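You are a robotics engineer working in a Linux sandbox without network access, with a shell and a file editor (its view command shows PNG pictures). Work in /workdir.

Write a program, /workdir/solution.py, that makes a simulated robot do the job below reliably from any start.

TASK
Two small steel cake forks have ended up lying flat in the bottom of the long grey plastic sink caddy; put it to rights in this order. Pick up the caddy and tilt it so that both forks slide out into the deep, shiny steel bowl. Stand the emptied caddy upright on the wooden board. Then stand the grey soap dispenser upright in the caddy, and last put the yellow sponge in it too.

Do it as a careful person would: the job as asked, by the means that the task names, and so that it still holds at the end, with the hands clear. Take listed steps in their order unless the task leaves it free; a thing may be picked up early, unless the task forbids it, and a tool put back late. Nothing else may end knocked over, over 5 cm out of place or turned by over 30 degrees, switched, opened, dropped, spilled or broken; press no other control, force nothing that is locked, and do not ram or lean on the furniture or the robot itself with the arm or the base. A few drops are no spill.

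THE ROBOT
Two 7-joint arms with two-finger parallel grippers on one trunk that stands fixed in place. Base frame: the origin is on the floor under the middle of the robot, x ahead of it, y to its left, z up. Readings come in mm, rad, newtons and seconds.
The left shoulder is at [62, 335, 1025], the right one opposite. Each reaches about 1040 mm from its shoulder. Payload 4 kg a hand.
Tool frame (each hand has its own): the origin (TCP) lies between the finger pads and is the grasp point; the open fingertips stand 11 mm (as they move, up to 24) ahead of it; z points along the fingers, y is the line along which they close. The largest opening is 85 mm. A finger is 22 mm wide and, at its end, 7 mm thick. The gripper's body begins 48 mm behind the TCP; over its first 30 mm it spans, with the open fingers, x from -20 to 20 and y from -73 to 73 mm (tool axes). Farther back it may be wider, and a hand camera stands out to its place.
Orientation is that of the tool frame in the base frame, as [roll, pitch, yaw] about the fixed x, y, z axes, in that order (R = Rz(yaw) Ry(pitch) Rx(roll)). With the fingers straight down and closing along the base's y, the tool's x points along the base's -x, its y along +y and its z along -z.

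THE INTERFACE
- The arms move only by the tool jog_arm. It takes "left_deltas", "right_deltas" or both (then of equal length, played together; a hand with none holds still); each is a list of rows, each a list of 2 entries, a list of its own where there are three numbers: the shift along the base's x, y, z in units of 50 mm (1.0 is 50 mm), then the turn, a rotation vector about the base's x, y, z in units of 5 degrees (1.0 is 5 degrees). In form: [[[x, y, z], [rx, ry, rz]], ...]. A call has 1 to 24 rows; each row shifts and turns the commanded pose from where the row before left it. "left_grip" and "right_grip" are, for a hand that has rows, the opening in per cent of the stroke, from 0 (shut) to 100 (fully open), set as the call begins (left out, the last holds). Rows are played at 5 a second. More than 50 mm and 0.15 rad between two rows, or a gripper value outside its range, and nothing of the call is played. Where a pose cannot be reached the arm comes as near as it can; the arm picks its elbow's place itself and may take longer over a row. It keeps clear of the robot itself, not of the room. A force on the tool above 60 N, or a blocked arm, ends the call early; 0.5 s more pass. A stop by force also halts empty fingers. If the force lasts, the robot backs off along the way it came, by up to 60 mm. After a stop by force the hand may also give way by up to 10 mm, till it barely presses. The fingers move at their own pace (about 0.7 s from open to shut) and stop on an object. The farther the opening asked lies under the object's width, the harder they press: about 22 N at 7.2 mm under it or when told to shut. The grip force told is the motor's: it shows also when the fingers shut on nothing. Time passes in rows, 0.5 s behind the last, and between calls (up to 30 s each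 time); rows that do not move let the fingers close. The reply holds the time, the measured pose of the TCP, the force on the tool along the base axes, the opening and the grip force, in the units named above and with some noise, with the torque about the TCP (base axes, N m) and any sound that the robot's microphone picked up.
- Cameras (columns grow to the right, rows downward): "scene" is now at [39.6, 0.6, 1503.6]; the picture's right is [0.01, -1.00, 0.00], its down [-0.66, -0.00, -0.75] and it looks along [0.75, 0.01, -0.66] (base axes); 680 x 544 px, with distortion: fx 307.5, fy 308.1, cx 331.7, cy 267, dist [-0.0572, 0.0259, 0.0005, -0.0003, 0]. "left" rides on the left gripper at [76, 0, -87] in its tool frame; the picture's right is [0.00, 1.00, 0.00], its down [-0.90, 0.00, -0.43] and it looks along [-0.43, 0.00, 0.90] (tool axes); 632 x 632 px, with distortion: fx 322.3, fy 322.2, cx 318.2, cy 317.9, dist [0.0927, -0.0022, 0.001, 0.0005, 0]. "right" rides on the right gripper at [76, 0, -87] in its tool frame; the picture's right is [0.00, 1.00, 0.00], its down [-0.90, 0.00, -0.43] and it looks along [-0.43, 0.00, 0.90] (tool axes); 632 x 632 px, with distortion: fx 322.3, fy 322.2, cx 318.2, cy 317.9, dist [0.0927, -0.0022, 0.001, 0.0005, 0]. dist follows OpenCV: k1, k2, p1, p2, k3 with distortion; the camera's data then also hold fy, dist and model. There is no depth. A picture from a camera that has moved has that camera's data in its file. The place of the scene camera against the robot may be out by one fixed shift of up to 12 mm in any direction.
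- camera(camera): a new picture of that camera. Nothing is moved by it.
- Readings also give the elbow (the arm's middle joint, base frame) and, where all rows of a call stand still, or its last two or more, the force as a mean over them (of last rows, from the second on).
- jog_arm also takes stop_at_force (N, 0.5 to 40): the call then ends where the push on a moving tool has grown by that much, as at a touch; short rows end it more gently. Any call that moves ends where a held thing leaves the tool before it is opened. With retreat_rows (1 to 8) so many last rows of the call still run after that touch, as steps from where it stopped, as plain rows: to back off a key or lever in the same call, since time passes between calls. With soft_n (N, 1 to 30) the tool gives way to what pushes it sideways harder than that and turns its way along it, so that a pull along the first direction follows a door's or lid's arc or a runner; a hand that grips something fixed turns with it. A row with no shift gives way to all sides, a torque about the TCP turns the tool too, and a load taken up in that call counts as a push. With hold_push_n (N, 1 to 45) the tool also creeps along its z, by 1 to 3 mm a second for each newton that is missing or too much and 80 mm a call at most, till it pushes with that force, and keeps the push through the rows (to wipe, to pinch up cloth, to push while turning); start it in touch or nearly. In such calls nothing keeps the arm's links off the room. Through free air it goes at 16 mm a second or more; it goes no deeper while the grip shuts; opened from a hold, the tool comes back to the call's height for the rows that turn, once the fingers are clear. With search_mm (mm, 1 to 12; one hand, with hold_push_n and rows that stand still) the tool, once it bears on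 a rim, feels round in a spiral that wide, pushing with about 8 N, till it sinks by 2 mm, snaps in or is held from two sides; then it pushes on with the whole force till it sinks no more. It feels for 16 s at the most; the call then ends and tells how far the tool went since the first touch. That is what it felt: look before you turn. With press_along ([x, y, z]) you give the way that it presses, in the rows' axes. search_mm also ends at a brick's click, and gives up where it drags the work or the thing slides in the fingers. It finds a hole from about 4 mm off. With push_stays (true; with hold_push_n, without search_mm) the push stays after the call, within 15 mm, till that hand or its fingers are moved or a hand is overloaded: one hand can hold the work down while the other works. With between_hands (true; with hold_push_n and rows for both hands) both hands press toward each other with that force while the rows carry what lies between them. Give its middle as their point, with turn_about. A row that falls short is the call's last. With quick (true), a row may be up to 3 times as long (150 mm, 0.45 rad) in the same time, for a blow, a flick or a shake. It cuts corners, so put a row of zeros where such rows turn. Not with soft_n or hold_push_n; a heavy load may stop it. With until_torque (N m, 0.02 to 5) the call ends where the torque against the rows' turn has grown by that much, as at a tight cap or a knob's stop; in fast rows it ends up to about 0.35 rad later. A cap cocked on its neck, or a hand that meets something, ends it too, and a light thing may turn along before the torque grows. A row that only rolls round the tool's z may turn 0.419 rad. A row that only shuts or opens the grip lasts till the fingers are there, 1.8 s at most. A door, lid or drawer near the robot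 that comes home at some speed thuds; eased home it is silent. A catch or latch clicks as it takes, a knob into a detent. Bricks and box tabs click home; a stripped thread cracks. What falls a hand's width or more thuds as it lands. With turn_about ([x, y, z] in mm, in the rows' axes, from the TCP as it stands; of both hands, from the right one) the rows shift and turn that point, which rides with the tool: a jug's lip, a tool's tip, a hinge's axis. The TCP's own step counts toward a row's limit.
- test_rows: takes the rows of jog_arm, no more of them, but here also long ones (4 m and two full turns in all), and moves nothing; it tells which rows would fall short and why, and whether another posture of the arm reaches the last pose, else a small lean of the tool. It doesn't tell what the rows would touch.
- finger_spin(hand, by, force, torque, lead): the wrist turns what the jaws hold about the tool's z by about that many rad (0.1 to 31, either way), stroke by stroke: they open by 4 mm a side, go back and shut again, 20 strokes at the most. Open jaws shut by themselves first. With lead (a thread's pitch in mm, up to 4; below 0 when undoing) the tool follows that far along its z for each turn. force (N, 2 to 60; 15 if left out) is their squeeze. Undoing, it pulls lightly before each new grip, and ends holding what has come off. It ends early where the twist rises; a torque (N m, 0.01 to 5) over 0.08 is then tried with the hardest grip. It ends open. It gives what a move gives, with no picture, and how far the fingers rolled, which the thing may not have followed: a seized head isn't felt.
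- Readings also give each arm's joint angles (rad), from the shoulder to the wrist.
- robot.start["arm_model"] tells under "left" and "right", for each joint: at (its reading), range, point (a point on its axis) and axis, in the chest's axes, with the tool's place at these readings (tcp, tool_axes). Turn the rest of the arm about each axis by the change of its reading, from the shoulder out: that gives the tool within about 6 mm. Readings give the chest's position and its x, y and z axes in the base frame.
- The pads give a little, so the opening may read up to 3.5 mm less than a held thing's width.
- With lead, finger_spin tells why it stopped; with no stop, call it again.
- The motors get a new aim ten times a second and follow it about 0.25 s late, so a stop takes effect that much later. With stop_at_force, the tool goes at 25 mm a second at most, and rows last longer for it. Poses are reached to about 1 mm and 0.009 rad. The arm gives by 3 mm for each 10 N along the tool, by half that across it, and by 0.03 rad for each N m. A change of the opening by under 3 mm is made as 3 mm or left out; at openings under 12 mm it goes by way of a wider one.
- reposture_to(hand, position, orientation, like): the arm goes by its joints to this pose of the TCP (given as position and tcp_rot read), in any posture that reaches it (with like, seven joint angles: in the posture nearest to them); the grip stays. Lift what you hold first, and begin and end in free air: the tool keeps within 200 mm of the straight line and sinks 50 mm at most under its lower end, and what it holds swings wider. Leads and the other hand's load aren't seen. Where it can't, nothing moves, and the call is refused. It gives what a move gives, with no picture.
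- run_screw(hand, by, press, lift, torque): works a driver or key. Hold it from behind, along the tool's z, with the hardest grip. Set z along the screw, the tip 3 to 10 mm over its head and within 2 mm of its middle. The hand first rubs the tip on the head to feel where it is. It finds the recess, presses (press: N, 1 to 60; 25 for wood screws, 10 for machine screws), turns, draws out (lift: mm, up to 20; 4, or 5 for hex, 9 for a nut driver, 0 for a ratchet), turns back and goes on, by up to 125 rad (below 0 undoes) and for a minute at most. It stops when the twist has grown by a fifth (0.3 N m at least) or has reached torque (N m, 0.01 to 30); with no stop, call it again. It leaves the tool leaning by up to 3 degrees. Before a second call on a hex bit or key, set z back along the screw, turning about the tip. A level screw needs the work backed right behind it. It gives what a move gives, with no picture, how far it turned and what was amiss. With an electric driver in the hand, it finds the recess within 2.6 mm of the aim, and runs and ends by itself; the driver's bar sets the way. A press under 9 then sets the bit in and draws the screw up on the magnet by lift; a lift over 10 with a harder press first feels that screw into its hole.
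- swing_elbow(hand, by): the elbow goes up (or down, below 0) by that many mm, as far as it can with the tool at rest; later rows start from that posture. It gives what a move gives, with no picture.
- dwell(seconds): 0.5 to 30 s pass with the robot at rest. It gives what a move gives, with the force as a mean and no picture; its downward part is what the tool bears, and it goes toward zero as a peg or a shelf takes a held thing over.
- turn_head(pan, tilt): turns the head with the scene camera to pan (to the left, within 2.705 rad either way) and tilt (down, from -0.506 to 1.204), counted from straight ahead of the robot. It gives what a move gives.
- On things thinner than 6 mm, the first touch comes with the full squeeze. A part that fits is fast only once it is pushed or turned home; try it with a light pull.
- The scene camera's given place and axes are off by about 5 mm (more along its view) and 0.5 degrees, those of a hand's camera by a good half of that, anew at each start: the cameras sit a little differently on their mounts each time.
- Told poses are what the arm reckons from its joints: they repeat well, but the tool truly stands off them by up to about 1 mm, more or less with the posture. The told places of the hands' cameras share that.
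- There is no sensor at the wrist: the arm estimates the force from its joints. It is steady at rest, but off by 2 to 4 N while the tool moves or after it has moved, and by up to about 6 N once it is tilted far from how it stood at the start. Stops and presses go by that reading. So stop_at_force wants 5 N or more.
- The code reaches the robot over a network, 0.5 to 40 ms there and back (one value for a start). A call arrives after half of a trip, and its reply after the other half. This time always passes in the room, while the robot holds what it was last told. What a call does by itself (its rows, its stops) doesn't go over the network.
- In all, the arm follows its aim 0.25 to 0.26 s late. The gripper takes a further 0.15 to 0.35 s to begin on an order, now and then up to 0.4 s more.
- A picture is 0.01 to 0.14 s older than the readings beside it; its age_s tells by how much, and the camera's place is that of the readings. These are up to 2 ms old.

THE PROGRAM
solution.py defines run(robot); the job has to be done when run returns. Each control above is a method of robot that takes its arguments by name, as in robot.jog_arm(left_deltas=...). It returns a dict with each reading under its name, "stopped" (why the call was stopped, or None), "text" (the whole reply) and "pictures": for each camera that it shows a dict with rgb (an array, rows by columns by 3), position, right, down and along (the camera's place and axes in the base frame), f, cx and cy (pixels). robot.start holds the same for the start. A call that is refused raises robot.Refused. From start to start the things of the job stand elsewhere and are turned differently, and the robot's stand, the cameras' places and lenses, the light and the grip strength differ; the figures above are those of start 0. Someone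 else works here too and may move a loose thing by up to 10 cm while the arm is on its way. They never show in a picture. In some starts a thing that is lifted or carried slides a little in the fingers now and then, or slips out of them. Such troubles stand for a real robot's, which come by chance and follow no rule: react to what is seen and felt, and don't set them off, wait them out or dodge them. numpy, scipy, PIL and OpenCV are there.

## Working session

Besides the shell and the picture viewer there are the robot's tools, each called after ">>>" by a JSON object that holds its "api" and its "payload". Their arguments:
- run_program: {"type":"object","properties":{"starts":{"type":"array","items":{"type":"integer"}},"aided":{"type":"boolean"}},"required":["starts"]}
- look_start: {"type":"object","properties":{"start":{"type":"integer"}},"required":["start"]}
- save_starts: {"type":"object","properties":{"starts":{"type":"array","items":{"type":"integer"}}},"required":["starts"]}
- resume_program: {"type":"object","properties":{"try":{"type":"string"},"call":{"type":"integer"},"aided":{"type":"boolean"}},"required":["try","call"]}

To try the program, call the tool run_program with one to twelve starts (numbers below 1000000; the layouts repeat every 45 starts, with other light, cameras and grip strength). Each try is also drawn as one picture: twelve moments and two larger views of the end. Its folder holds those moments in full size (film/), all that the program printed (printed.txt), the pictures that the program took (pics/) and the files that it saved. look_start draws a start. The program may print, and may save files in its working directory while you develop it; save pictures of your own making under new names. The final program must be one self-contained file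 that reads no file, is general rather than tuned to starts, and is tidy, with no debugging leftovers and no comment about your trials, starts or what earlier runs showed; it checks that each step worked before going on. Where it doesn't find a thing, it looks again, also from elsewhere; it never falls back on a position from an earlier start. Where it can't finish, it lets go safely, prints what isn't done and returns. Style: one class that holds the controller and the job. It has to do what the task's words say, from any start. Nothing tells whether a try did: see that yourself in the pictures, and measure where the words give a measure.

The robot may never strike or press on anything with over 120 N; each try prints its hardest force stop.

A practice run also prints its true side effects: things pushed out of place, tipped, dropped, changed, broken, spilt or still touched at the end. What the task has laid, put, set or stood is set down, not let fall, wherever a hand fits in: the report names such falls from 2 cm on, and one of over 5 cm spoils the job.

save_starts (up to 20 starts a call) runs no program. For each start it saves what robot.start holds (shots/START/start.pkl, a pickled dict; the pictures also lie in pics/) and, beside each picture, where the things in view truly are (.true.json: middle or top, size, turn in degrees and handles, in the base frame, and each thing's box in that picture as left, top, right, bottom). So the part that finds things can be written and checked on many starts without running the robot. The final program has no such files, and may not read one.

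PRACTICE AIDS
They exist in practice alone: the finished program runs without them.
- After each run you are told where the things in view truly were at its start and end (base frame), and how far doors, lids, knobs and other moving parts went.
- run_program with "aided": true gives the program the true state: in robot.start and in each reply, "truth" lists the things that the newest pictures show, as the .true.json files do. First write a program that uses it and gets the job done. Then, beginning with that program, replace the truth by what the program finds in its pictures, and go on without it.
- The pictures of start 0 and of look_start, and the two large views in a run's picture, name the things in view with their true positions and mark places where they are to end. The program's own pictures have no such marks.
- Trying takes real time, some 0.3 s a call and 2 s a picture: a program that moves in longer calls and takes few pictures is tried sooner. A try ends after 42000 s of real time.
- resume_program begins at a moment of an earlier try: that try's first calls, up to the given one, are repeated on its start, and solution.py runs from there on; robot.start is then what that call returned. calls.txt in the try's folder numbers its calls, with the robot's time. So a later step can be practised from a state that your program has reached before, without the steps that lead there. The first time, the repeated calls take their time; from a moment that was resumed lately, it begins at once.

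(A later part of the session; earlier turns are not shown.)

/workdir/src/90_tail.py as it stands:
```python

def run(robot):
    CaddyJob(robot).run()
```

View /workdir/pics/z.png

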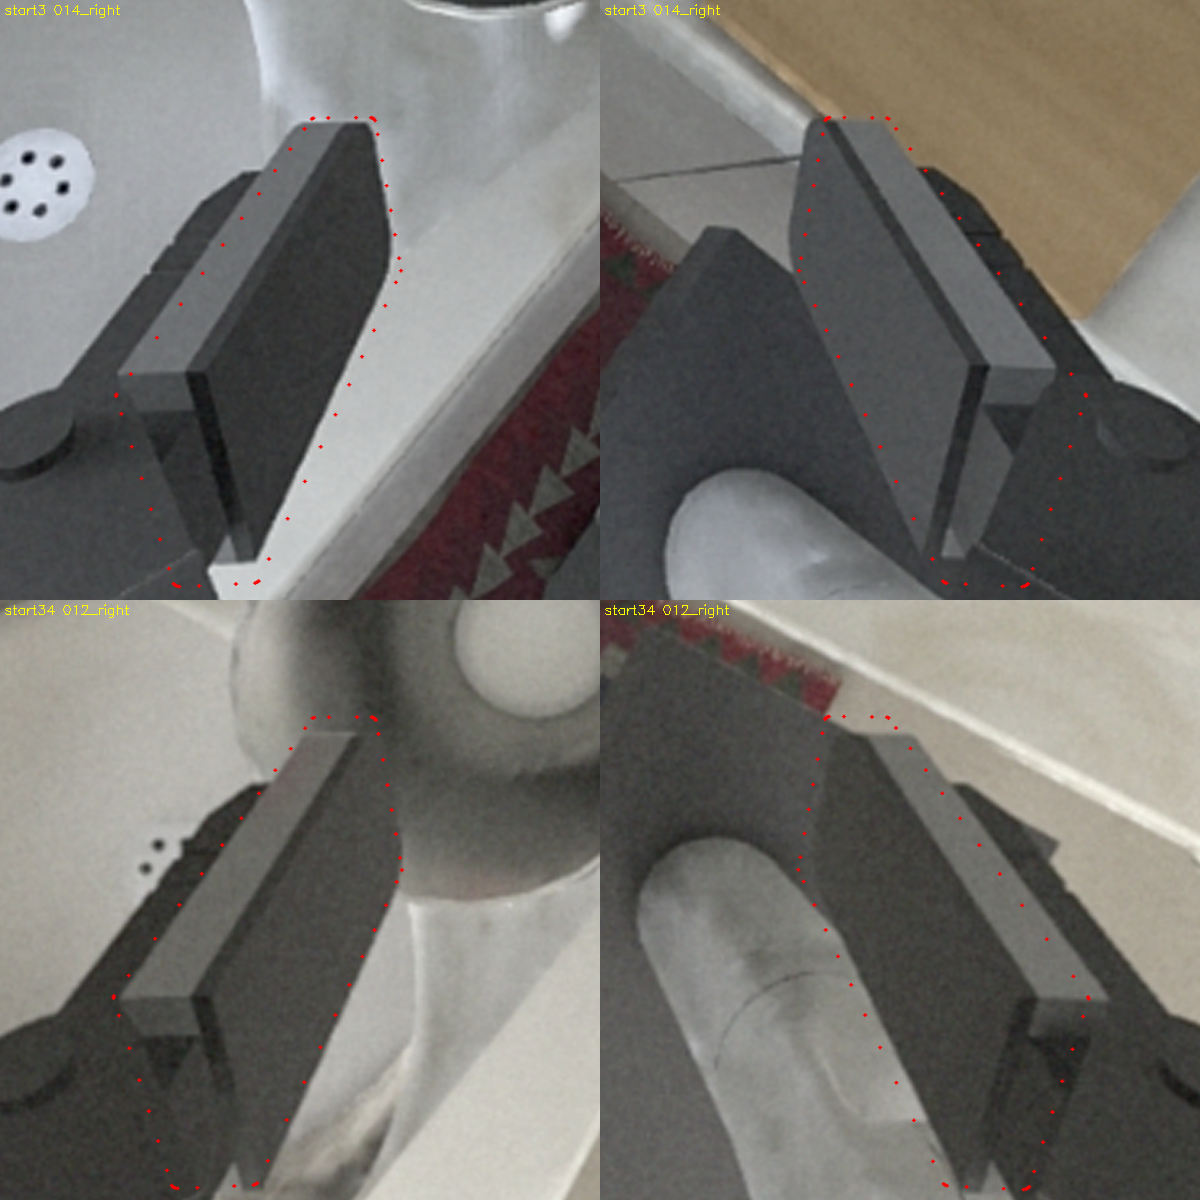

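```bash
cd /workdir && ls && ls src dev && wc -l src/* && cat build.sh && cat src/00_head.py
```

```text
build.sh
dev
pics
runs
shots
solution.py
src
start0
dev:
base.py
cab.py
common.py
data.py
dbg1.py
dbg2.py
dbg3.py
dbg4.py
dbg5.py
dbg6.py
ed.py
fake.py
fitik.py
forks.py
hand.py
hand2.py
jumps.py
kin.py
lg.py
lg2.py
log.pkl
meas.py
mont.py
ortho.py
ov.py
overlay.py
plantest.py
runfake.sh
spheres.py
summ.py
topview.py
v1.py
v2.py
v3.py
vis.py

src:
00_head.py
05_view.py
10_ctl.py
20_plan.py
30_aided.py
40_job.py
90_tail.py
91_devtail.py
  286 src/00_head.py
  216 src/05_view.py
  154 src/10_ctl.py
  306 src/20_plan.py
   34 src/30_aided.py
  299 src/40_job.py
    3 src/90_tail.py
   21 src/91_devtail.py
 1319 total
#!/bin/sh
cd /workdir/src
case $1 in
aided) cat 00_head.py 10_ctl.py 20_plan.py 30_aided.py 40_job.py 91_devtail.py ;;
dev) cat 00_head.py 05_view.py 10_ctl.py 20_plan.py 30_see.py 40_job.py 91_devtail.py ;;
final) cat 00_head.py 05_view.py 10_ctl.py 20_plan.py 30_see.py 40_job.py 90_tail.py ;;
esac > ../solution.py
"""Empty the sink caddy into the steel bowl, stand it on the board and stock it.

Lengths are in mm. A pose is a 4x4 matrix in the base frame; a thing's own frame
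has its origin in the middle of its foot, x along its length and z up.
"""
import collections
import functools
import itertools
import types

import cv2
import numpy as np
from scipy import spatial
from scipy.spatial.transform import Rotation

HANDS = ("left", "right")
COUNTER = 900.0
STROKE = 85.0

# Sizes of the things: length, width, height.
CADDY = (204.0, 90.0, 55.0)
CADDY_INSIDE = (188.0, 73.0)
CADDY_WALL = 6.0
BOARD = (190.0, 145.0, 12.0)
SPONGE = (52.0, 46.0, 30.0)
BOWL_RADIUS, BOWL_HEIGHT = 73.0, 111.0
BOTTLE_PROFILE = ((0.0, 28.0), (80.0, 28.0), (114.0, 12.0), (125.0, 12.0))  # height, radius

# How edges look: the middle and half range of the blueness inside them, the same for the
# greenness, the step in each that counts as plain, and the weights of that step in hue, of a step
# to brighter inside and of any step in brightness. The counter's own colour counts as neutral.
LOOKS = {
    "grey": (0.16, 0.15, 0.0, 0.12, 0.05, np.inf, 0.7, 0.0, 0.3),
    "wood": (-0.5, 0.38, 0.03, 0.15, -0.2, np.inf, 0.8, 0.0, 0.2),
    "yellow": (-0.95, 0.75, 0.4, 0.3, np.inf, 0.15, 0.85, 0.0, 0.15),
    "white": (0.02, 0.18, 0.0, 0.12, np.inf, np.inf, 0.0, 0.6, 0.3),
    "dark": (0.0, 9.0, 0.0, 9.0, np.inf, np.inf, 0.0, -1.0, 0.0),
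    "any": (0.0, 9.0, 0.0, 9.0, np.inf, np.inf, 0.0, 0.0, 1.0),
}
# The convex parts of each thing: a look, then rings of length, width, corner radius, height (, x).
PARTS = {
    "board": (("wood", (190, 145, 1, 0), (190, 145, 1, 12)),),
    "caddy": (("grey", (186, 72, 12, 0), (206, 92, 18, 55)),),
    "bowl": (("any", (80, 80, 40, 0), (147, 147, 73.5, 111)),),
    "dispenser": (("grey", (56, 56, 28, 0), (56, 56, 28, 80), (24, 24, 12, 114), (24, 24, 12, 125)),
                  ("white", (55, 20, 3, 148, 17), (55, 20, 3, 160, 17))),
    "sponge": (("yellow", (52, 46, 3, 0), (52, 46, 3, 30)),),
}

# What each thing fills, as upright blocks: x0, x1, y0, y1, z0, z1, corner radius.
SOLIDS = {
    "caddy": ((-102, 102, 36, 45, 0, 55, 0), (-102, 102, -45, -36, 0, 55, 0),
              (93, 102, -45, 45, 0, 55, 0), (-102, -93, -45, 45, 0, 55, 0),
              (-95, 95, -38, 38, 0, 9, 0)),
    "bowl": ((-60, 60, -60, 60, 0, 55, 60), (-75, 75, -75, 75, 55, 111, 75)),
    "board": ((-95, 95, -73, 73, 0, 12, 0),),
    "sponge": ((-26, 26, -23, 23, 0, 30, 0),),
    "dispenser": ((-28, 28, -28, 28, 0, 88, 28), (-22, 22, -22, 22, 88, 104, 22),
                  (-15, 15, -15, 15, 104, 146, 15), (-13, 47, -12, 12, 146, 162, 5)),
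}

# The kitchen's fittings, in a frame at the inner corner of the counter's edge with x across
# the sink's run and y along it. Where that frame lies is measured anew from the pictures.
SINK = (268.0, 355.0, 180.0)  # x, y, radius
WORKTOP = ((0, 600, -600, 1200, 0, 900, 0), (-900, 600, -600, 0, 0, 900, 0))
FITTINGS = (
    (580, 700, -700, 1200, 0, 2500, 0), (-900, 700, -700, -575, 0, 2500, 0),  # walls
    (265, 600, -600, 315, 1372, 2500, 0), (-900, 600, -600, -278, 1372, 2500, 0),  # wall units
    (235, 600, -600, 315, 1480, 2500, 0), (-900, 600, -600, -250, 1480, 2500, 0),  # their handles
    (-560, 360, -600, -410, 1090, 1400, 0),  # shelf
    (272, 600, -385, 10, 900, 1025, 15), (305, 420, -120, -5, 900, 1100, 40),  # rack, spoons
    (140, 272, -440, -308, 900, 1065, 66),  # stacked bowls
    (-270, -20, -490, -303, 900, 1035, 30), (-395, -319, -288, -212, 900, 1030, 38),  # glasses
    (-570, -355, -560, -255, 900, 1125, 40),  # jug
    (-695, -580, -295, -178, 900, 965, 57),  # cup and saucer
    (478, 528, 352, 404, 900, 1200, 25), (300, 520, 360, 402, 1110, 1215, 20),  # tap
    (298, 345, 362, 408, 1040, 1130, 23),  # spout
    (480, 516, 305, 360, 938, 974, 5), (404, 500, 298, 319, 950, 976, 8),  # lever
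    (410, 580, 560, 740, 900, 1150, 80), (20, 240, 590, 830, 900, 960, 30),  # plant, cloth
    (0, 600, 800, 1200, 900, 1000, 0), (90, 330, 880, 1200, 900, 1120, 50),  # hob, pot
)
UNSEEN = ((0, 600, -600, 600, 900, 1065, 0), (-600, 600, -600, 0, 900, 1065, 0))
SURVEY = ((110, -70, 930), (-130, -130, 920), (400, 150, 950),  # points to look at, in this order
          (180, 120, 930), (120, -230, 920), (-330, -110, 920), (270, 360, 900), (60, 400, 900))
TRUNK = ((-150, 115, -400, 400, 0, 900, 20), (-130, 110, -110, 110, 900, 1620, 90))

# Openings of the fingers for each thing: to come with, to squeeze it, and the least that shows
# that it is held; then by how much they open to let it go.
Hold = collections.namedtuple("Hold", "wide squeeze least release")
HOLDS = {"caddy": Hold(30, 0, 2.5, 22), "dispenser": Hold(76, 0, 17, 18), "sponge": Hold(80, 33, 25, 12)}
STANDOFF = 100.0  # how far back along the fingers a grasp begins and ends
CARRY_HEIGHTS = (75, 150, 215)
POUR_TILTS = (78, 88, 98, 108, 118)
SHAKE_TILTS = (118, 108, 98, 88, 78, 88, 98, 108, 118, 128, 118)
POUR_BACK = 88.0  # the end of the caddy's floor stays this far short of the bowl's middle
POUR_GAP = 12.0
FORK_ROOM = -42.0  # a fork that stands in the far end reaches to here; the fingers stay behind it
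DISPENSER_SEAT = 54.0  # from the middle of the caddy
WRIST = 310.0  # the wrist joint lies this far behind the TCP
EASY_REACH, FULL_REACH = 690.0, 730.0  # from the shoulder to the wrist
UNFIT = 1000.0  # a plan that costs this much collides or is out of reach


class GiveUp(Exception):
    """A step cannot be finished."""


class Mishap(Exception):
    """An attempt went wrong, but the step can be tried again."""


def pose(position=(0, 0, 0), yaw=0.0, pitch=0.0, roll=0.0):
    """Poses from positions and angles in degrees; the arguments broadcast."""
    position = np.asarray(position, float)
    angles = np.stack(np.broadcast_arrays(roll, pitch, yaw, position[..., 0])[:3], -1)
    out = np.zeros(angles.shape[:-1] + (4, 4))
    turns = Rotation.from_euler("xyz", angles.reshape(-1, 3), degrees=True).as_matrix()
    out[..., :3, :3] = turns.reshape(angles.shape + (3,))
    out[..., :3, 3] = position
    out[..., 3, 3] = 1
    return out


def tool_pose(position, heading, lean):
    """A hand leaning from the vertical toward a heading; its camera is on the heading's side."""
    return pose(position, heading, -np.asarray(lean, float), 180.0)


def inverse(poses):
    return np.linalg.inv(poses)


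def apply(poses, points):
    """Points (k, 3) given in the frames of poses (..., 4, 4), as (..., k, 3)."""
    return np.asarray(points, float) @ poses[..., :3, :3].swapaxes(-1, -2) + poses[..., None, :3, 3]


def shifted(poses, shift):
    out = np.array(poses)
    out[..., :3, 3] += shift
    return out


def yaw_of(poses):
    return np.degrees(np.arctan2(poses[..., 1, 0], poses[..., 0, 0]))


def tilt_of(poses):
    return np.degrees(np.arccos(np.clip(poses[..., 2, 2], -1, 1)))


def turn_between(a, b):
    """Rotation vectors, about the base's axes, that take the poses a to the poses b."""
    turn = b[..., :3, :3] @ a[..., :3, :3].swapaxes(-1, -2)
    return Rotation.from_matrix(turn.reshape(-1, 3, 3)).as_rotvec().reshape(turn.shape[:-1])


def glide(a, b, steps, long_way=False):
    """The poses (..., steps, 4, 4) after a, up to b, shifting and turning evenly."""
    a, b = np.broadcast_arrays(a, b)
    turn = turn_between(a, b)
    angle = np.linalg.norm(turn, axis=-1, keepdims=True) + 1e-9
    turn = turn * np.where(np.asarray(long_way)[..., None], 1 - 2 * np.pi / angle, 1)
    share = np.arange(1, steps + 1)[:, None] / steps
    part = turn[..., None, :] * share
    turns = Rotation.from_rotvec(part.reshape(-1, 3)).as_matrix().reshape(part.shape + (3,))
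    out = np.repeat(a[..., None, :, :], steps, -3)
    out[..., :3, :3] = turns @ out[..., :3, :3]
    out[..., :3, 3] += (b - a)[..., None, :3, 3] * share
    return out


def combinations(*choices):
    """All combinations of the choices, as one array for each of them."""
    return np.array(list(itertools.product(*choices)), float).T


def blocks(frame, bounds):
    """Rows of x, y, cosine, sine, half length, half width, corner radius, bottom, top."""
    bounds = np.array(bounds, float)
    middle = apply(frame, np.c_[bounds[:, 0:2].mean(1), bounds[:, 2:4].mean(1), bounds[:, 4]])
    yaw = np.full(len(bounds), np.radians(yaw_of(frame)))
    return np.c_[middle[:, :2], np.cos(yaw), np.sin(yaw), np.diff(bounds[:, 0:2]) / 2,
                 np.diff(bounds[:, 2:4]) / 2, bounds[:, 6], bounds[:, 4:6] + frame[2, 3]]


def around(centres, radii):
    return [(x - r, x + r, y - r, y + r, z - r, z + r, r) for (x, y, z), r in zip(centres, radii)]


def clearance(centres, radii, obstacles):
    """The smallest gap between spheres (n, k, 3) and blocks, for each of the n."""
    gap = np.full(len(centres), 200.0)
    low, high = centres.min(0) - radii[:, None], centres.max(0) + radii[:, None]
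    for x, y, cos, sin, long, wide, corner, bottom, top in obstacles:
        reach = np.abs([[cos, sin], [sin, cos]]) @ (long, wide)
        near = ((low < (x + reach[0] + 60, y + reach[1] + 60, top + 60))
                & (high > (x - reach[0] - 60, y - reach[1] - 60, bottom - 60))).all(1)
        if not near.any():
            continue
        dx, dy, z = np.moveaxis(centres[:, near] - (x, y, 0), -1, 0)
        u = np.abs(dx * cos + dy * sin) - long + corner
        v = np.abs(dy * cos - dx * sin) - wide + corner
        flat = np.hypot(u.clip(0), v.clip(0)) + np.maximum(u, v).clip(None, 0) - corner
        high_by = np.maximum(bottom - z, z - top)
        away = np.hypot(flat.clip(0), high_by.clip(0)) + np.maximum(flat, high_by).clip(None, 0)
        gap = np.minimum(gap, (away - radii[near]).min(1))
    return gap


def on_counter(points, margin):
    """Whether points, given in the kitchen's frame, lie over the counter and not over the sink."""
    x, y = points[..., 0], points[..., 1]
    return (np.maximum(x, -y) > margin) & (np.hypot(x - SINK[0], y - SINK[1]) > SINK[2] + margin)


def fingertip(opening):
    """How far the fingertips stand ahead of the TCP."""
    return np.sqrt(57.1 ** 2 - (opening / 2 - 4.9) ** 2) - 32.0


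def hand_spheres(opening):
    """Spheres (x, y, z, radius) in the tool frame that cover the hand and its camera."""
    tip, half = fingertip(opening), opening / 2
    spheres = [(0, 0, -68, 20), (0, 0, -112, 42), (0, 0, -155, 45), (0, 0, -205, 47),
               (0, 0, -255, 48), (0, 0, -308, 60), (83, 0, -98, 28), (52, 0, -116, 13),
               (58, 0, -155, 22)]
    for side in (-1, 1):
        spheres += [(x, side * (half + 3.5), tip - back, 3.8)
                    for x in (-7.5, 7.5) for back in (3.5, 14, 25)]
        spheres += [(x, side * (half + 7), tip - 36, 7) for x in (-6, 6)]
        spheres += [(0, side * (half + 13), tip - 52, 15), (0, side * 25, -68, 20),
                    (0, side * (46 + opening / 7), -66, 17), (0, side * 50, -86, 18),
                    (58, side * 30, -155, 20), (-48, side * 8, -93, 15), (-48, side * 8, -111, 15)]
    return np.array(spheres, float)


def load_spheres(name):
    """Spheres (x, y, z, radius) in a thing's frame that outline it while it is carried."""
    if name == "caddy":
        return np.c_[combinations((-92, -46, 0, 46, 92), (-35, 35), (10, 45)).T, np.full(20, 10.0)]
    if name == "sponge":
        return np.c_[combinations((-22, 22), (-19, 19), (4, 26)).T, np.full(8, 4.0)]
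    return np.array([(0, 0, 18, 28), (0, 0, 70, 28), (0, 0, 112, 18), (0, 0, 152, 13),
                     (34, 0, 152, 13)], float)


def width_between_pads(name, grips):
    if name == "sponge":
        return np.abs(grips[..., 1, :3]).round() @ SPONGE - 3
    return np.full(grips.shape[:-2], CADDY_WALL if name == "caddy" else 2 * BOTTLE_PROFILE[0][1])


def lowest(places, name):
    spheres = load_spheres(name)
    if name == "dispenser":
        return np.minimum(places[..., 2, 3], apply(places, spheres[:, :3])[..., 2].min(-1) - 18)
    return (apply(places, spheres[:, :3])[..., 2] - spheres[:, 3]).min(-1)


def solid(name, place):
    """The blocks that a thing fills, also when it lies on its side."""
    if tilt_of(place) < 20:
        return blocks(place, SOLIDS[name])
    spheres = load_spheres(name)
    return blocks(pose(), around(apply(place, spheres[:, :3]), spheres[:, 3]))


def raised(places, name, floor):
    """The places, moved up or down until the thing's lowest point is at the floor."""
    return shifted(places, (floor - lowest(places, name))[..., None] * (0, 0, 1))


def cheapest(cost, count):
    order = np.argsort(cost)[:count]
    return order[cost[order] < UNFIT]


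def backed(tools, distance):
    return tools @ pose((0, 0, -distance))


def best_of_each(cost, groups, count):
    """Indices of the lowest costs within each of some equal runs."""
    cost = cost.reshape(groups, -1)
    return (np.argsort(cost, axis=1)[:, :count] + cost.shape[1] * np.arange(groups)[:, None]).ravel()
```

```bash
cd /workdir && cat src/05_view.py
```

```text
# ------------------------------------------------------------------------------------ pictures

def ring(length, width, corner, z, x=0.0):
    """Points round a level rectangle with rounded corners."""
    quarter, step = combinations(range(4), range(5))
    angle, middle = np.radians(90 * quarter + 22.5 * step), np.radians(90 * quarter + 45)
    return np.c_[x + np.sign(np.cos(middle)) * (length / 2 - corner) + corner * np.cos(angle),
                 np.sign(np.sin(middle)) * (width / 2 - corner) + corner * np.sin(angle), 0 * angle + z]


def marks(a, b, faces, outward, look, spacing):
    """Marks along an edge: place, direction, its two faces, outward, length and how it looks."""
    length = np.linalg.norm(b - a)
    count = int(np.ceil(length / spacing - 1e-6))
    return [np.r_[a + (b - a) * (k + 0.5) / count, (b - a) / length, *faces, outward, length / count,
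                  LOOKS[look]] for k in range(count)]


def hull_marks(hull, look, spacing):
    """Marks on a convex part's edges; they show where one of their two faces is turned away."""
    normals, rows = hull.equations[:, :3], []
    for face, corner in itertools.product(range(len(normals)), range(3)):
        other = hull.neighbors[face, corner]
        if other > face and normals[face] @ normals[other] < 0.9995:
            a, b = hull.points[np.delete(hull.simplices[face], corner)]
            rows += marks(a, b, normals[[face, other]], normals[face] + normals[other], look, spacing)
    return rows


def line_marks(points, look, spacing):
    """Marks on a level line that shows from all sides; its inner side is on its left."""
    up = np.array([0.0, 0.0, 1.0])
    return [row for a, b in zip(points, points[1:])
            for row in marks(a, b, (up, -up), np.cross(b - a, up), look, spacing)]


def hull_of(rings):
    return spatial.ConvexHull(np.concatenate([ring(*size) for size in rings]))


@functools.cache
def hulls_of(name):
    return [hull_of(rings) for _, *rings in PARTS[name]]


@functools.cache
def marks_of(name):
    """The marks by which a thing, the sink, or the sink with the counter's edge, is known."""
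    if name in ("sink", "room"):
        turn = np.radians(np.arange(0, 361, 7.5))
        rows = line_marks(np.c_[SINK[0] + SINK[2] * np.cos(turn), SINK[1] + SINK[2] * np.sin(turn),
                                0 * turn + COUNTER], "any", 30)
        if name == "room":
            rows += line_marks(np.array([(0, 750, COUNTER), (0, 0, COUNTER), (-650, 0, COUNTER)]), "any", 25)
        return np.array(rows)
    rows = [row for hull, (look, *_) in zip(hulls_of(name), PARTS[name])
            for row in hull_marks(hull, look, 4 + np.ptp(hull.points) / 12)]
    if name == "bowl":
        rows += line_marks(ring(*PARTS[name][0][-1])[np.r_[0:20, 0]], "any", 15)
    return np.array(rows)


def placed(rows, place):
    """Marks as they lie when their thing stands at a place."""
    rows = rows.copy()
    rows[:, :15] = (rows[:, :15].reshape(-1, 5, 3) @ place[:3, :3].T).reshape(-1, 15)
    rows[:, :3] += place[:3, 3]
    return rows


def project(view, points):
    """Pixels of points; those that are behind the camera or far aside fall outside the picture."""
    x, y, z = np.moveaxis((points - view.frame[:3, 3]) @ view.frame[:3, :3], -1, 0)
    ahead = z > 0.5 * np.hypot(x, y) + 1
    x, y = x / np.where(ahead, z, 1e4), y / np.where(ahead, z, 1e4)
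    k1, k2, p1, p2, k3 = view.distortion
    r2 = x * x + y * y
    scale = 1 + r2 * (k1 + r2 * (k2 + r2 * k3)) + 2 * (p1 * y + p2 * x)
    pixels = np.stack([x * scale + p2 * r2, y * scale + p1 * r2], -1) * view.focus + view.middle
    return np.where(ahead[..., None], pixels, -9).astype(np.float32)


def sample(view, points):
    """Brightness, blueness, greenness and visibility at points, each shaped like the points."""
    pixels = project(view, points).reshape(-1, 2)
    padded = np.pad(pixels, ((0, -len(pixels) % 256 + 256), (0, 0))).reshape(-1, 256, 2)
    values = cv2.remap(view.layers, padded, None, cv2.INTER_LINEAR).reshape(-1, 4)[:len(pixels)]
    return values.T.reshape(4, *points.shape[:-1])


def make_view(picture, centres, radii):
    """A picture as layers of brightness and colour, blanked where spheres round the robot hide it."""
    frame = pose(picture["position"])
    frame[:3, :3] = np.transpose([picture["right"], picture["down"], picture["along"]])
    view = types.SimpleNamespace(frame=frame, distortion=np.array(picture["dist"], float), load=(),
                                 focus=(picture["f"], picture["fy"]), middle=(picture["cx"], picture["cy"]))
    height, width = picture["rgb"].shape[:2]
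    grid = np.mgrid[1.5:height:4, 1.5:width:4][::-1]
    flat = cv2.undistortPoints(((grid.reshape(2, -1).T - view.middle) / view.focus)[:, None],
                               np.eye(3), view.distortion)[:, 0]
    rays = np.c_[flat, np.ones(len(flat))] / np.sqrt(1 + (flat ** 2).sum(1, keepdims=True))
    centres = apply(inverse(frame), centres)
    tangent = (centres ** 2).sum(1) - radii ** 2
    hidden = (rays @ centres[tangent > 0].T > np.sqrt(tangent[tangent > 0])).any(1)
    hidden = cv2.dilate(hidden.reshape(grid.shape[1:]).astype(np.float32), np.ones((3, 3)))
    red, green, blue = np.moveaxis(np.log(cv2.GaussianBlur(picture["rgb"].astype(np.float32), (0, 0), 0.6) + 8), -1, 0)
    hues = cv2.GaussianBlur(np.dstack([blue - red, green - (red + blue) / 2]), (0, 0), 0.9)
    view.layers = np.dstack([(red + green + blue) / 3, hues, 1 - cv2.resize(hidden, (width, height))])
    return view


def hides(name, place, eye, points):
    """Whether a thing stands between an eye and each point; one can look into the open caddy."""
    eye, ways = apply(inverse(place), [eye])[0], (points - eye) @ place[:3, :3]
    hidden = np.zeros(len(points), bool)
    for hull in hulls_of(name):
        planes = hull.equations
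        rate = ways @ planes[:, :3].T + 1e-9
        meets = (2.0 - planes[:, :3] @ eye - planes[:, 3]) / rate
        entries = np.where(rate < 0, meets, -np.inf)
        entry, leave = entries.max(1), np.where(rate > 0, meets, np.inf).min(1)
        from_top = (planes[entries.argmax(1), 2] > 0.99) & (name == "caddy")
        hidden |= (0 < entry) & (entry < leave) & (np.where(from_top, leave, entry) < 0.99)
    return hidden


def outline(view, rows, places, others=()):
    """The marks that show at each of some places, unless one of the other things hides them."""
    eye = view.frame[:3, 3]
    eyes = apply(inverse(places), [eye])[:, 0]
    first, second = (eyes @ rows[:, k:k + 3].T - (rows[:, :3] * rows[:, k:k + 3]).sum(1) for k in (6, 9))
    index, row = np.nonzero(first * second < 0)
    rows, turns = rows[row], places[index, :3, :3]
    sight = eyes[index] - rows[:, :3]
    distance = np.linalg.norm(sight, axis=1)
    outward = np.cross(rows[:, 3:6], sight) / distance[:, None]
    share = np.linalg.norm(outward, axis=1) + 1e-9
    outward *= (np.sign((outward * rows[:, 12:15]).sum(1)) / share)[:, None]
    points = np.einsum("nij,nj->ni", turns, rows[:, :3]) + places[index, :3, 3]
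    clear = np.ones(len(points), bool)
    for name, place in others:
        clear &= ~hides(name, place, eye, points)
    return types.SimpleNamespace(
        index=index, points=points, outward=np.einsum("nij,nj->ni", turns, outward), clear=clear,
        pixel=distance / view.focus[0], length=rows[:, 15] * share, looks=rows[:, 16:].T)


def fits_colour(looks, blue, green):
    off = np.maximum(np.abs(blue - looks[0]) / looks[1], np.abs(green - looks[2]) / looks[3])
    return (3 - 3 * off).clip(0, 1)


def evidence(view, line, offsets, span):
    """How much the picture looks like the expected edge at offsets (k, s) outward of an outline's
    marks, comparing what lies span mm to either side; and whether it shows there at all."""
    span = np.maximum(span, 1.5 * line.pixel)[:, None]
    inside, outside = (sample(view, line.points[:, None] + line.outward[:, None] * (offsets + side)[..., None])
                       for side in (-span, span))
    bright, blue, green, _ = inside - outside
    looks, step = line.looks[..., None], np.tanh(bright / 0.12)
    value = looks[6] * np.tanh(blue / looks[4] + green / looks[5]) + looks[7] * step + looks[8] * np.abs(step)
    shown = (np.minimum(inside[3], outside[3]) > 0.99) & line.clear[:, None]
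    return value * fits_colour(looks, inside[1], inside[2]) * shown, shown


def agreement(views, rows, places, span, play=(0,), others=()):
    """How well the views bear out each of some places, from 0 to 1; edges may be off by play mm."""
    good, seen = np.zeros((2, len(places)))
    for view in views:
        line = outline(view, rows, places, (*others, *view.load))
        value, shown = evidence(view, line, np.array([play], float), span)
        weight = line.length / line.pixel.clip(1) * shown.all(1)
        good += np.bincount(line.index, weight * value.max(1), len(places))
        seen += np.bincount(line.index, weight + 0.1 * line.length / len(views), len(places))
    return good / (seen + 1e-9)


def refine(views, rows, start, pivot, freedom, reaches=(14, 10, 7, 5, 4, 3), others=()):
    """Moves a place till its outline lies on the edges in the views.

    freedom tells how far it is likely to be turned (rad) and shifted (mm) in the pivot's axes;
    reaches tell how far, round by round, the edges are looked for.
    """
    place, state, freedom = start, np.zeros(6), np.array(freedom, float)
    steps = np.linspace(-1, 1, 15)
    for reach in reaches:
        stiffness, pull = np.eye(6), -state
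        for view in views:
            line = outline(view, rows, place[None], (*others, *view.load))
            offsets = np.maximum(reach, 2.5 * line.pixel)[:, None] * steps
            value, shown = evidence(view, line, offsets, reach / 5)
            value = value * (1 - 0.3 * steps ** 2)
            share = np.exp(12 * value)
            miss = (share * offsets).sum(1) / share.sum(1)
            weight = value.max(1).clip(0) ** 2 * line.length / 20 / (line.pixel ** 2 + 0.5)
            weight *= shown[:, 3:-3].all(1) / (1 + (2 * miss / offsets[:, -1]) ** 2)
            points, outward = apply(inverse(pivot), line.points), line.outward @ pivot[:3, :3]
            slopes = np.c_[np.cross(points, outward), outward] * freedom
            stiffness += slopes.T @ (slopes * weight[:, None])
            pull = pull + slopes.T @ (weight * miss)
        state = state + np.linalg.solve(stiffness, pull)
        move = pose((state * freedom)[3:])
        move[:3, :3] = Rotation.from_rotvec((state * freedom)[:3]).as_matrix()
        place = pivot @ move @ inverse(pivot) @ start
    return place


def distinct(points, scores, count, apart):
    """Indices of the best scores whose points lie at least some way apart."""
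    scores, chosen = scores.copy(), []
    while len(chosen) < count and len(scores) and scores.max() > 0:
        chosen.append(scores.argmax())
        scores[np.linalg.norm(points - points[chosen[-1]], axis=1) < apart] = 0
    return chosen
```

```bash
cd /workdir && cat src/10_ctl.py src/30_aided.py src/90_tail.py src/91_devtail.py
```

```text
class CaddyJob:
    """Controller of the two arms and the job that they do."""

    def __init__(self, robot):
        self.robot = robot
        self.state = robot.start
        self.arms = {hand: self.read_arm(hand) for hand in HANDS}
        self.rests = {}
        self.random = np.random.default_rng(0)
        self.room = None
        self.things = {}
        self.end_costs = (0.0, 0.0)
        self.poured = False
        self.tried = []  # poses of the tool at earlier grasps
        self.held = None  # name, hand and the thing's pose in the tool frame

    # ------------------------------------------------------------------ readings and moves

    def call(self, control, **arguments):
        reply = getattr(self.robot, control)(**arguments)
        if "left_position" in reply:
            self.state = reply
        return reply

    def tool(self, hand):
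        roll, pitch, yaw = np.degrees(self.state[hand + "_tcp_rot"])
        return pose(self.state[hand + "_position"], yaw, pitch, roll)

    def joints(self, hand):
        return np.array(self.state[hand + "_joint angles"], float)

    def opening(self, hand):
        return float(np.clip(self.state[hand + "_grip_width"], 0, STROKE))

    @staticmethod
    def rows(start, path, stride, sweep):
        """Rows that follow a path of poses, each at most stride mm and sweep rad long."""
        path = np.concatenate([start[None], path.reshape(-1, 4, 4)])
        lengths = np.maximum(np.linalg.norm(np.diff(path[:, :3, 3], axis=0), axis=1) / stride,
                             np.linalg.norm(turn_between(path[:-1], path[1:]), axis=1) / sweep)
        fine = np.concatenate([path[:1]] + [glide(a, b, 16) for a, b in zip(path, path[1:])])
        along = np.r_[0, np.cumsum(np.repeat(lengths / 16 + 1e-9, 16))]
        marks = np.linspace(0, along[-1], int(along[-1]) + 2)
        index = np.interp(marks, along, np.arange(len(fine)))
        first = index.astype(int).clip(0, len(fine) - 2)
        share = (index - first)[:, None]
        stops = fine[first]
        stops[:, :3, :3] = Rotation.from_rotvec(
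            turn_between(stops, fine[first + 1]) * share).as_matrix() @ stops[:, :3, :3]
        stops[:, :3, 3] += (fine[first + 1] - fine[first])[:, :3, 3] * share
        return np.stack([np.diff(stops[:, :3, 3], axis=0) / 50,
                         np.degrees(turn_between(stops[:-1], stops[1:])) / 5], 1).tolist()

    def follow(self, hand, path, stride=30.0, sweep=0.1, **options):
        """Moves a hand along a path; tells whether it came to the end."""
        rows = self.rows(self.tool(hand), path, stride, sweep)
        for first in range(0, len(rows), 24):
            reply = self.call("jog_arm", **{hand + "_deltas": rows[first:first + 24]}, **options)
            if reply["stopped"] or "out of reach" in reply["text"]:
                break
        return self.is_at(hand, path.reshape(-1, 4, 4)[-1])

    def is_at(self, hand, goal):
        tool = self.tool(hand)
        return (np.linalg.norm(tool[:3, 3] - goal[:3, 3]) < 5
                and np.linalg.norm(turn_between(tool, goal)) < 0.04)

    def grip(self, hand, opening):
        still = [[[0, 0, 0], [0, 0, 0]]] * 4
        self.call("jog_arm", **{hand + "_deltas": still, hand + "_grip": 100 * opening / STROKE})
        return self.opening(hand)

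    # -------------------------------------------------------------------------- kinematics

    def read_arm(self, hand):
        model = self.robot.start["arm_model"][hand]
        chest = pose(self.robot.start["chest position"])
        chest[:3, :3] = np.transpose(self.robot.start["chest axes"])
        tool = pose(model["tcp"])
        tool[:3, :3] = Rotation.from_matrix(np.transpose(model["tool_axes"])).as_matrix()
        axes = np.array(model["axis"]) @ chest[:3, :3].T
        axes /= np.linalg.norm(axes, axis=1, keepdims=True)
        return {"at": np.array(model["at"]), "range": np.array(model["range"]), "axes": axes,
                "cross": np.cross(np.eye(3), axes[:, None]), "tool": chest @ tool,
                "points": apply(chest, model["point"])}

    def forward(self, hand, q):
        """Tool poses, joint places and joint axes for the postures q (n, 7)."""
        arm = self.arms[hand]
        frame = np.tile(np.eye(4), (len(q), 1, 1))
        step = frame.copy()
        points, axes = [], []
        for angle, point, axis, cross in zip((q - arm["at"]).T[..., None, None],
                                             arm["points"], arm["axes"], arm["cross"]):
            points.append(frame[:, :3, :3] @ point + frame[:, :3, 3])
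            axes.append(frame[:, :3, :3] @ axis)
            turn = np.eye(3) + np.sin(angle) * cross + (1 - np.cos(angle)) * (cross @ cross)
            step[:, :3, :3], step[:, :3, 3] = turn, point - turn @ point
            frame = frame @ step
        return frame @ arm["tool"], np.stack(points, 1), np.stack(axes, 1)

    def solve(self, hand, q, goals, rounds):
        """Postures near q that reach the goals, and by how many mm each misses."""
        low, high = self.arms[hand]["range"].T
        for turn in range(rounds + 1):
            tools, points, axes = self.forward(hand, q)
            error = np.c_[(goals - tools)[:, :3, 3] / 400, turn_between(tools, goals)]
            if turn == rounds:
                return q, 400 * np.linalg.norm(error, axis=1)
            moves = np.concatenate([np.cross(axes, tools[:, None, :3, 3] - points) / 400, axes], 2)
            gram = moves.swapaxes(1, 2) @ moves + 1e-3 * np.eye(6)
            change = (moves @ np.linalg.solve(gram, error[..., None]))[..., 0]
            change *= 0.5 / np.abs(change).max(1, keepdims=True).clip(0.5)
            q = (q + change).clip(low, high)

    def postures(self, hand, goals):
        """Several elbow-up postures for each goal: the goals' indices and the postures."""
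        arm = self.arms[hand]
        shoulder = arm["points"][1]
        wrists = backed(goals, WRIST)[:, :3, 3] - shoulder
        within = np.flatnonzero(np.linalg.norm(wrists, axis=1) < FULL_REACH)
        bearing = np.arctan2(wrists[within, 1], wrists[within, 0]) * arm["axes"][0, 2]
        swivel, flip = combinations((-0.8, 0, 0.8), (-1, 1))
        seeds = np.zeros((len(within), len(flip), 7))
        seeds[..., 0] = bearing[:, None] + swivel
        seeds[..., 1], seeds[..., 2], seeds[..., 3] = 0.5, swivel * self.handedness(hand), 1.3
        seeds[..., 5] = 0.7 * flip
        index = np.repeat(within, len(flip))
        if not len(index):
            return index, np.zeros((0, 7))
        q = seeds.reshape(-1, 7)
        for _ in range(3):
            tools, _, axes = self.forward(hand, q)
            spin = (turn_between(tools, goals[index]) * axes[:, 6]).sum(1)
            q[:, 6] = (q[:, 6] + spin + np.pi) % (2 * np.pi) - np.pi
            q, miss = self.solve(hand, q, goals[index], 6)
        return index[miss < 1], q[miss < 1]

    def handedness(self, hand):
        arm = self.arms[hand]
        upper_arm = arm["points"][3] - arm["points"][1]
        return -np.sign(arm["axes"][0, 2] * (arm["axes"][2] @ upper_arm))

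    def body(self, hand, q, opening):
        """Centres (n, k, 3) and radii of spheres that cover an arm from above its shoulder on."""
        tools, points, _ = self.forward(hand, q)
        shoulder, elbow, wrist = points[:, 1:2], points[:, 3:4], points[:, 5:6]
        upper = shoulder + (elbow - shoulder) * np.linspace(0.45, 1, 5)[:, None]
        fore = elbow + (wrist - elbow) * np.linspace(0.2, 0.8, 4)[:, None]
        spheres = hand_spheres(opening)
        return (np.concatenate([upper, fore, apply(tools, spheres[:, :3])], 1),
                np.r_[[58.0] * 5, [52.0] * 4, spheres[:, 3]])


    NAMES={'caddy':'sink caddy','bowl':'small steel mixing bowl','board':'sandwich board','sponge':'dish sponge','dispenser':'washing-up liquid dispenser'}
    def snap(self, camera):
        r=self.call('camera',camera=camera); self.robot.note(self,camera)
        return {'truth':r['truth'],'position':np.array(r['pictures'][camera]['position'])}
    def register(self):
        sp=[t for t in self.robot.start['truth'] if t['name']=='dish sponge'][0]['centre']
        self.room=(pose(yaw=45) if sp[1]>-500 else pose((sp[0]-450,0,0)))@pose((447,-480,0))
    def find(self,name,views,prior=None):
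        for v in views[::-1]:
            for t in v['truth']:
                if t['name']==self.NAMES[name] and 'centre' in t:
                    if 'corners' in t:
                        c=np.array(t['corners']); d=c[1]-c[0]
                        p=pose((*t['centre'][:2],t['top_z']-30),np.degrees(np.arctan2(d[1],d[0]))+(0 if np.linalg.norm(d)>np.linalg.norm(c[2]-c[1]) else 90))
                    else:
                        if t['tilt']>20: raise GiveUp('tipped '+name)
                        p=pose((*t['centre'][:2],t['foot_top_z'][0]),t['yaw']-90*(name=='dispenser'))
                    if prior is not None and name!='dispenser' and (inverse(prior)@p)[0,0]<0: p=p@pose(yaw=180)
                    return p
    def calibrate_head(self,view): pass
    def measure_load(self):
        name,hand,grip=self.held
        v=self.snap(hand); p=self.tool(hand)@grip; h={'caddy':27.5,'dispenser':62.5,'sponge':15}[name]
        for t in v['truth']:
            if t['name']==self.NAMES[name] and 'centre' in t:
                d=np.array(t['centre'])-apply(p,[(0,0,h)])[0]
                if np.linalg.norm(d)>6: print('  load',name,d.round(),'tilt',tilt_of(p).round(),t.get('tilt'),'w',self.opening(hand))
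                if name=='caddy' and np.linalg.norm(d)<14: return grip
                return inverse(self.tool(hand))@shifted(p,d)
        print('  load not seen'); return grip
    def sees_forks(self,place,views):
        F=[apply(inverse(place),[t['centre']])[0] for v in views for t in v['truth'] if t['name']=='cake fork']
        return any(abs(f[0])<95 and abs(f[1])<40 and -10<f[2]<40 for f in F)

def run(robot):
    CaddyJob(robot).run()

class Logger:
    def __init__(s, robot):
        s.r=robot; s.start=robot.start; s.Refused=robot.Refused; s.log=[('start',{},{k:v for k,v in robot.start.items() if k!='pictures'})]; s.notes={}
    def note(s,job,camera):
        import inspect
        s.notes[len(s.log)-1]=dict(camera=camera,held=job.held,things=dict(job.things),room=job.room,state={k:v for k,v in job.state.items() if k!='pictures'},stack=[f.function for f in inspect.stack()[2:8] if f.function[0]!='<'])
    def __getattr__(s, name):
        def f(**k):
            try: r=getattr(s.r,name)(**k)
            except s.Refused as e:
                s.log.append((name,k,{'refused':str(e)})); print('REFUSED',name,e); raise
            s.log.append((name,k,{a:b for a,b in r.items() if a!='pictures'}))
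            if r.get('stopped') and 'stop_at_force' not in k: print('STOPPED',len(s.log)-1,name,r['stopped'])
            return r
        return f
def run(robot):
    import pickle
    L=Logger(robot); job=CaddyJob(L)
    try: job.run()
    finally: pickle.dump((L.log,L.notes),open('log.pkl','wb'))
```

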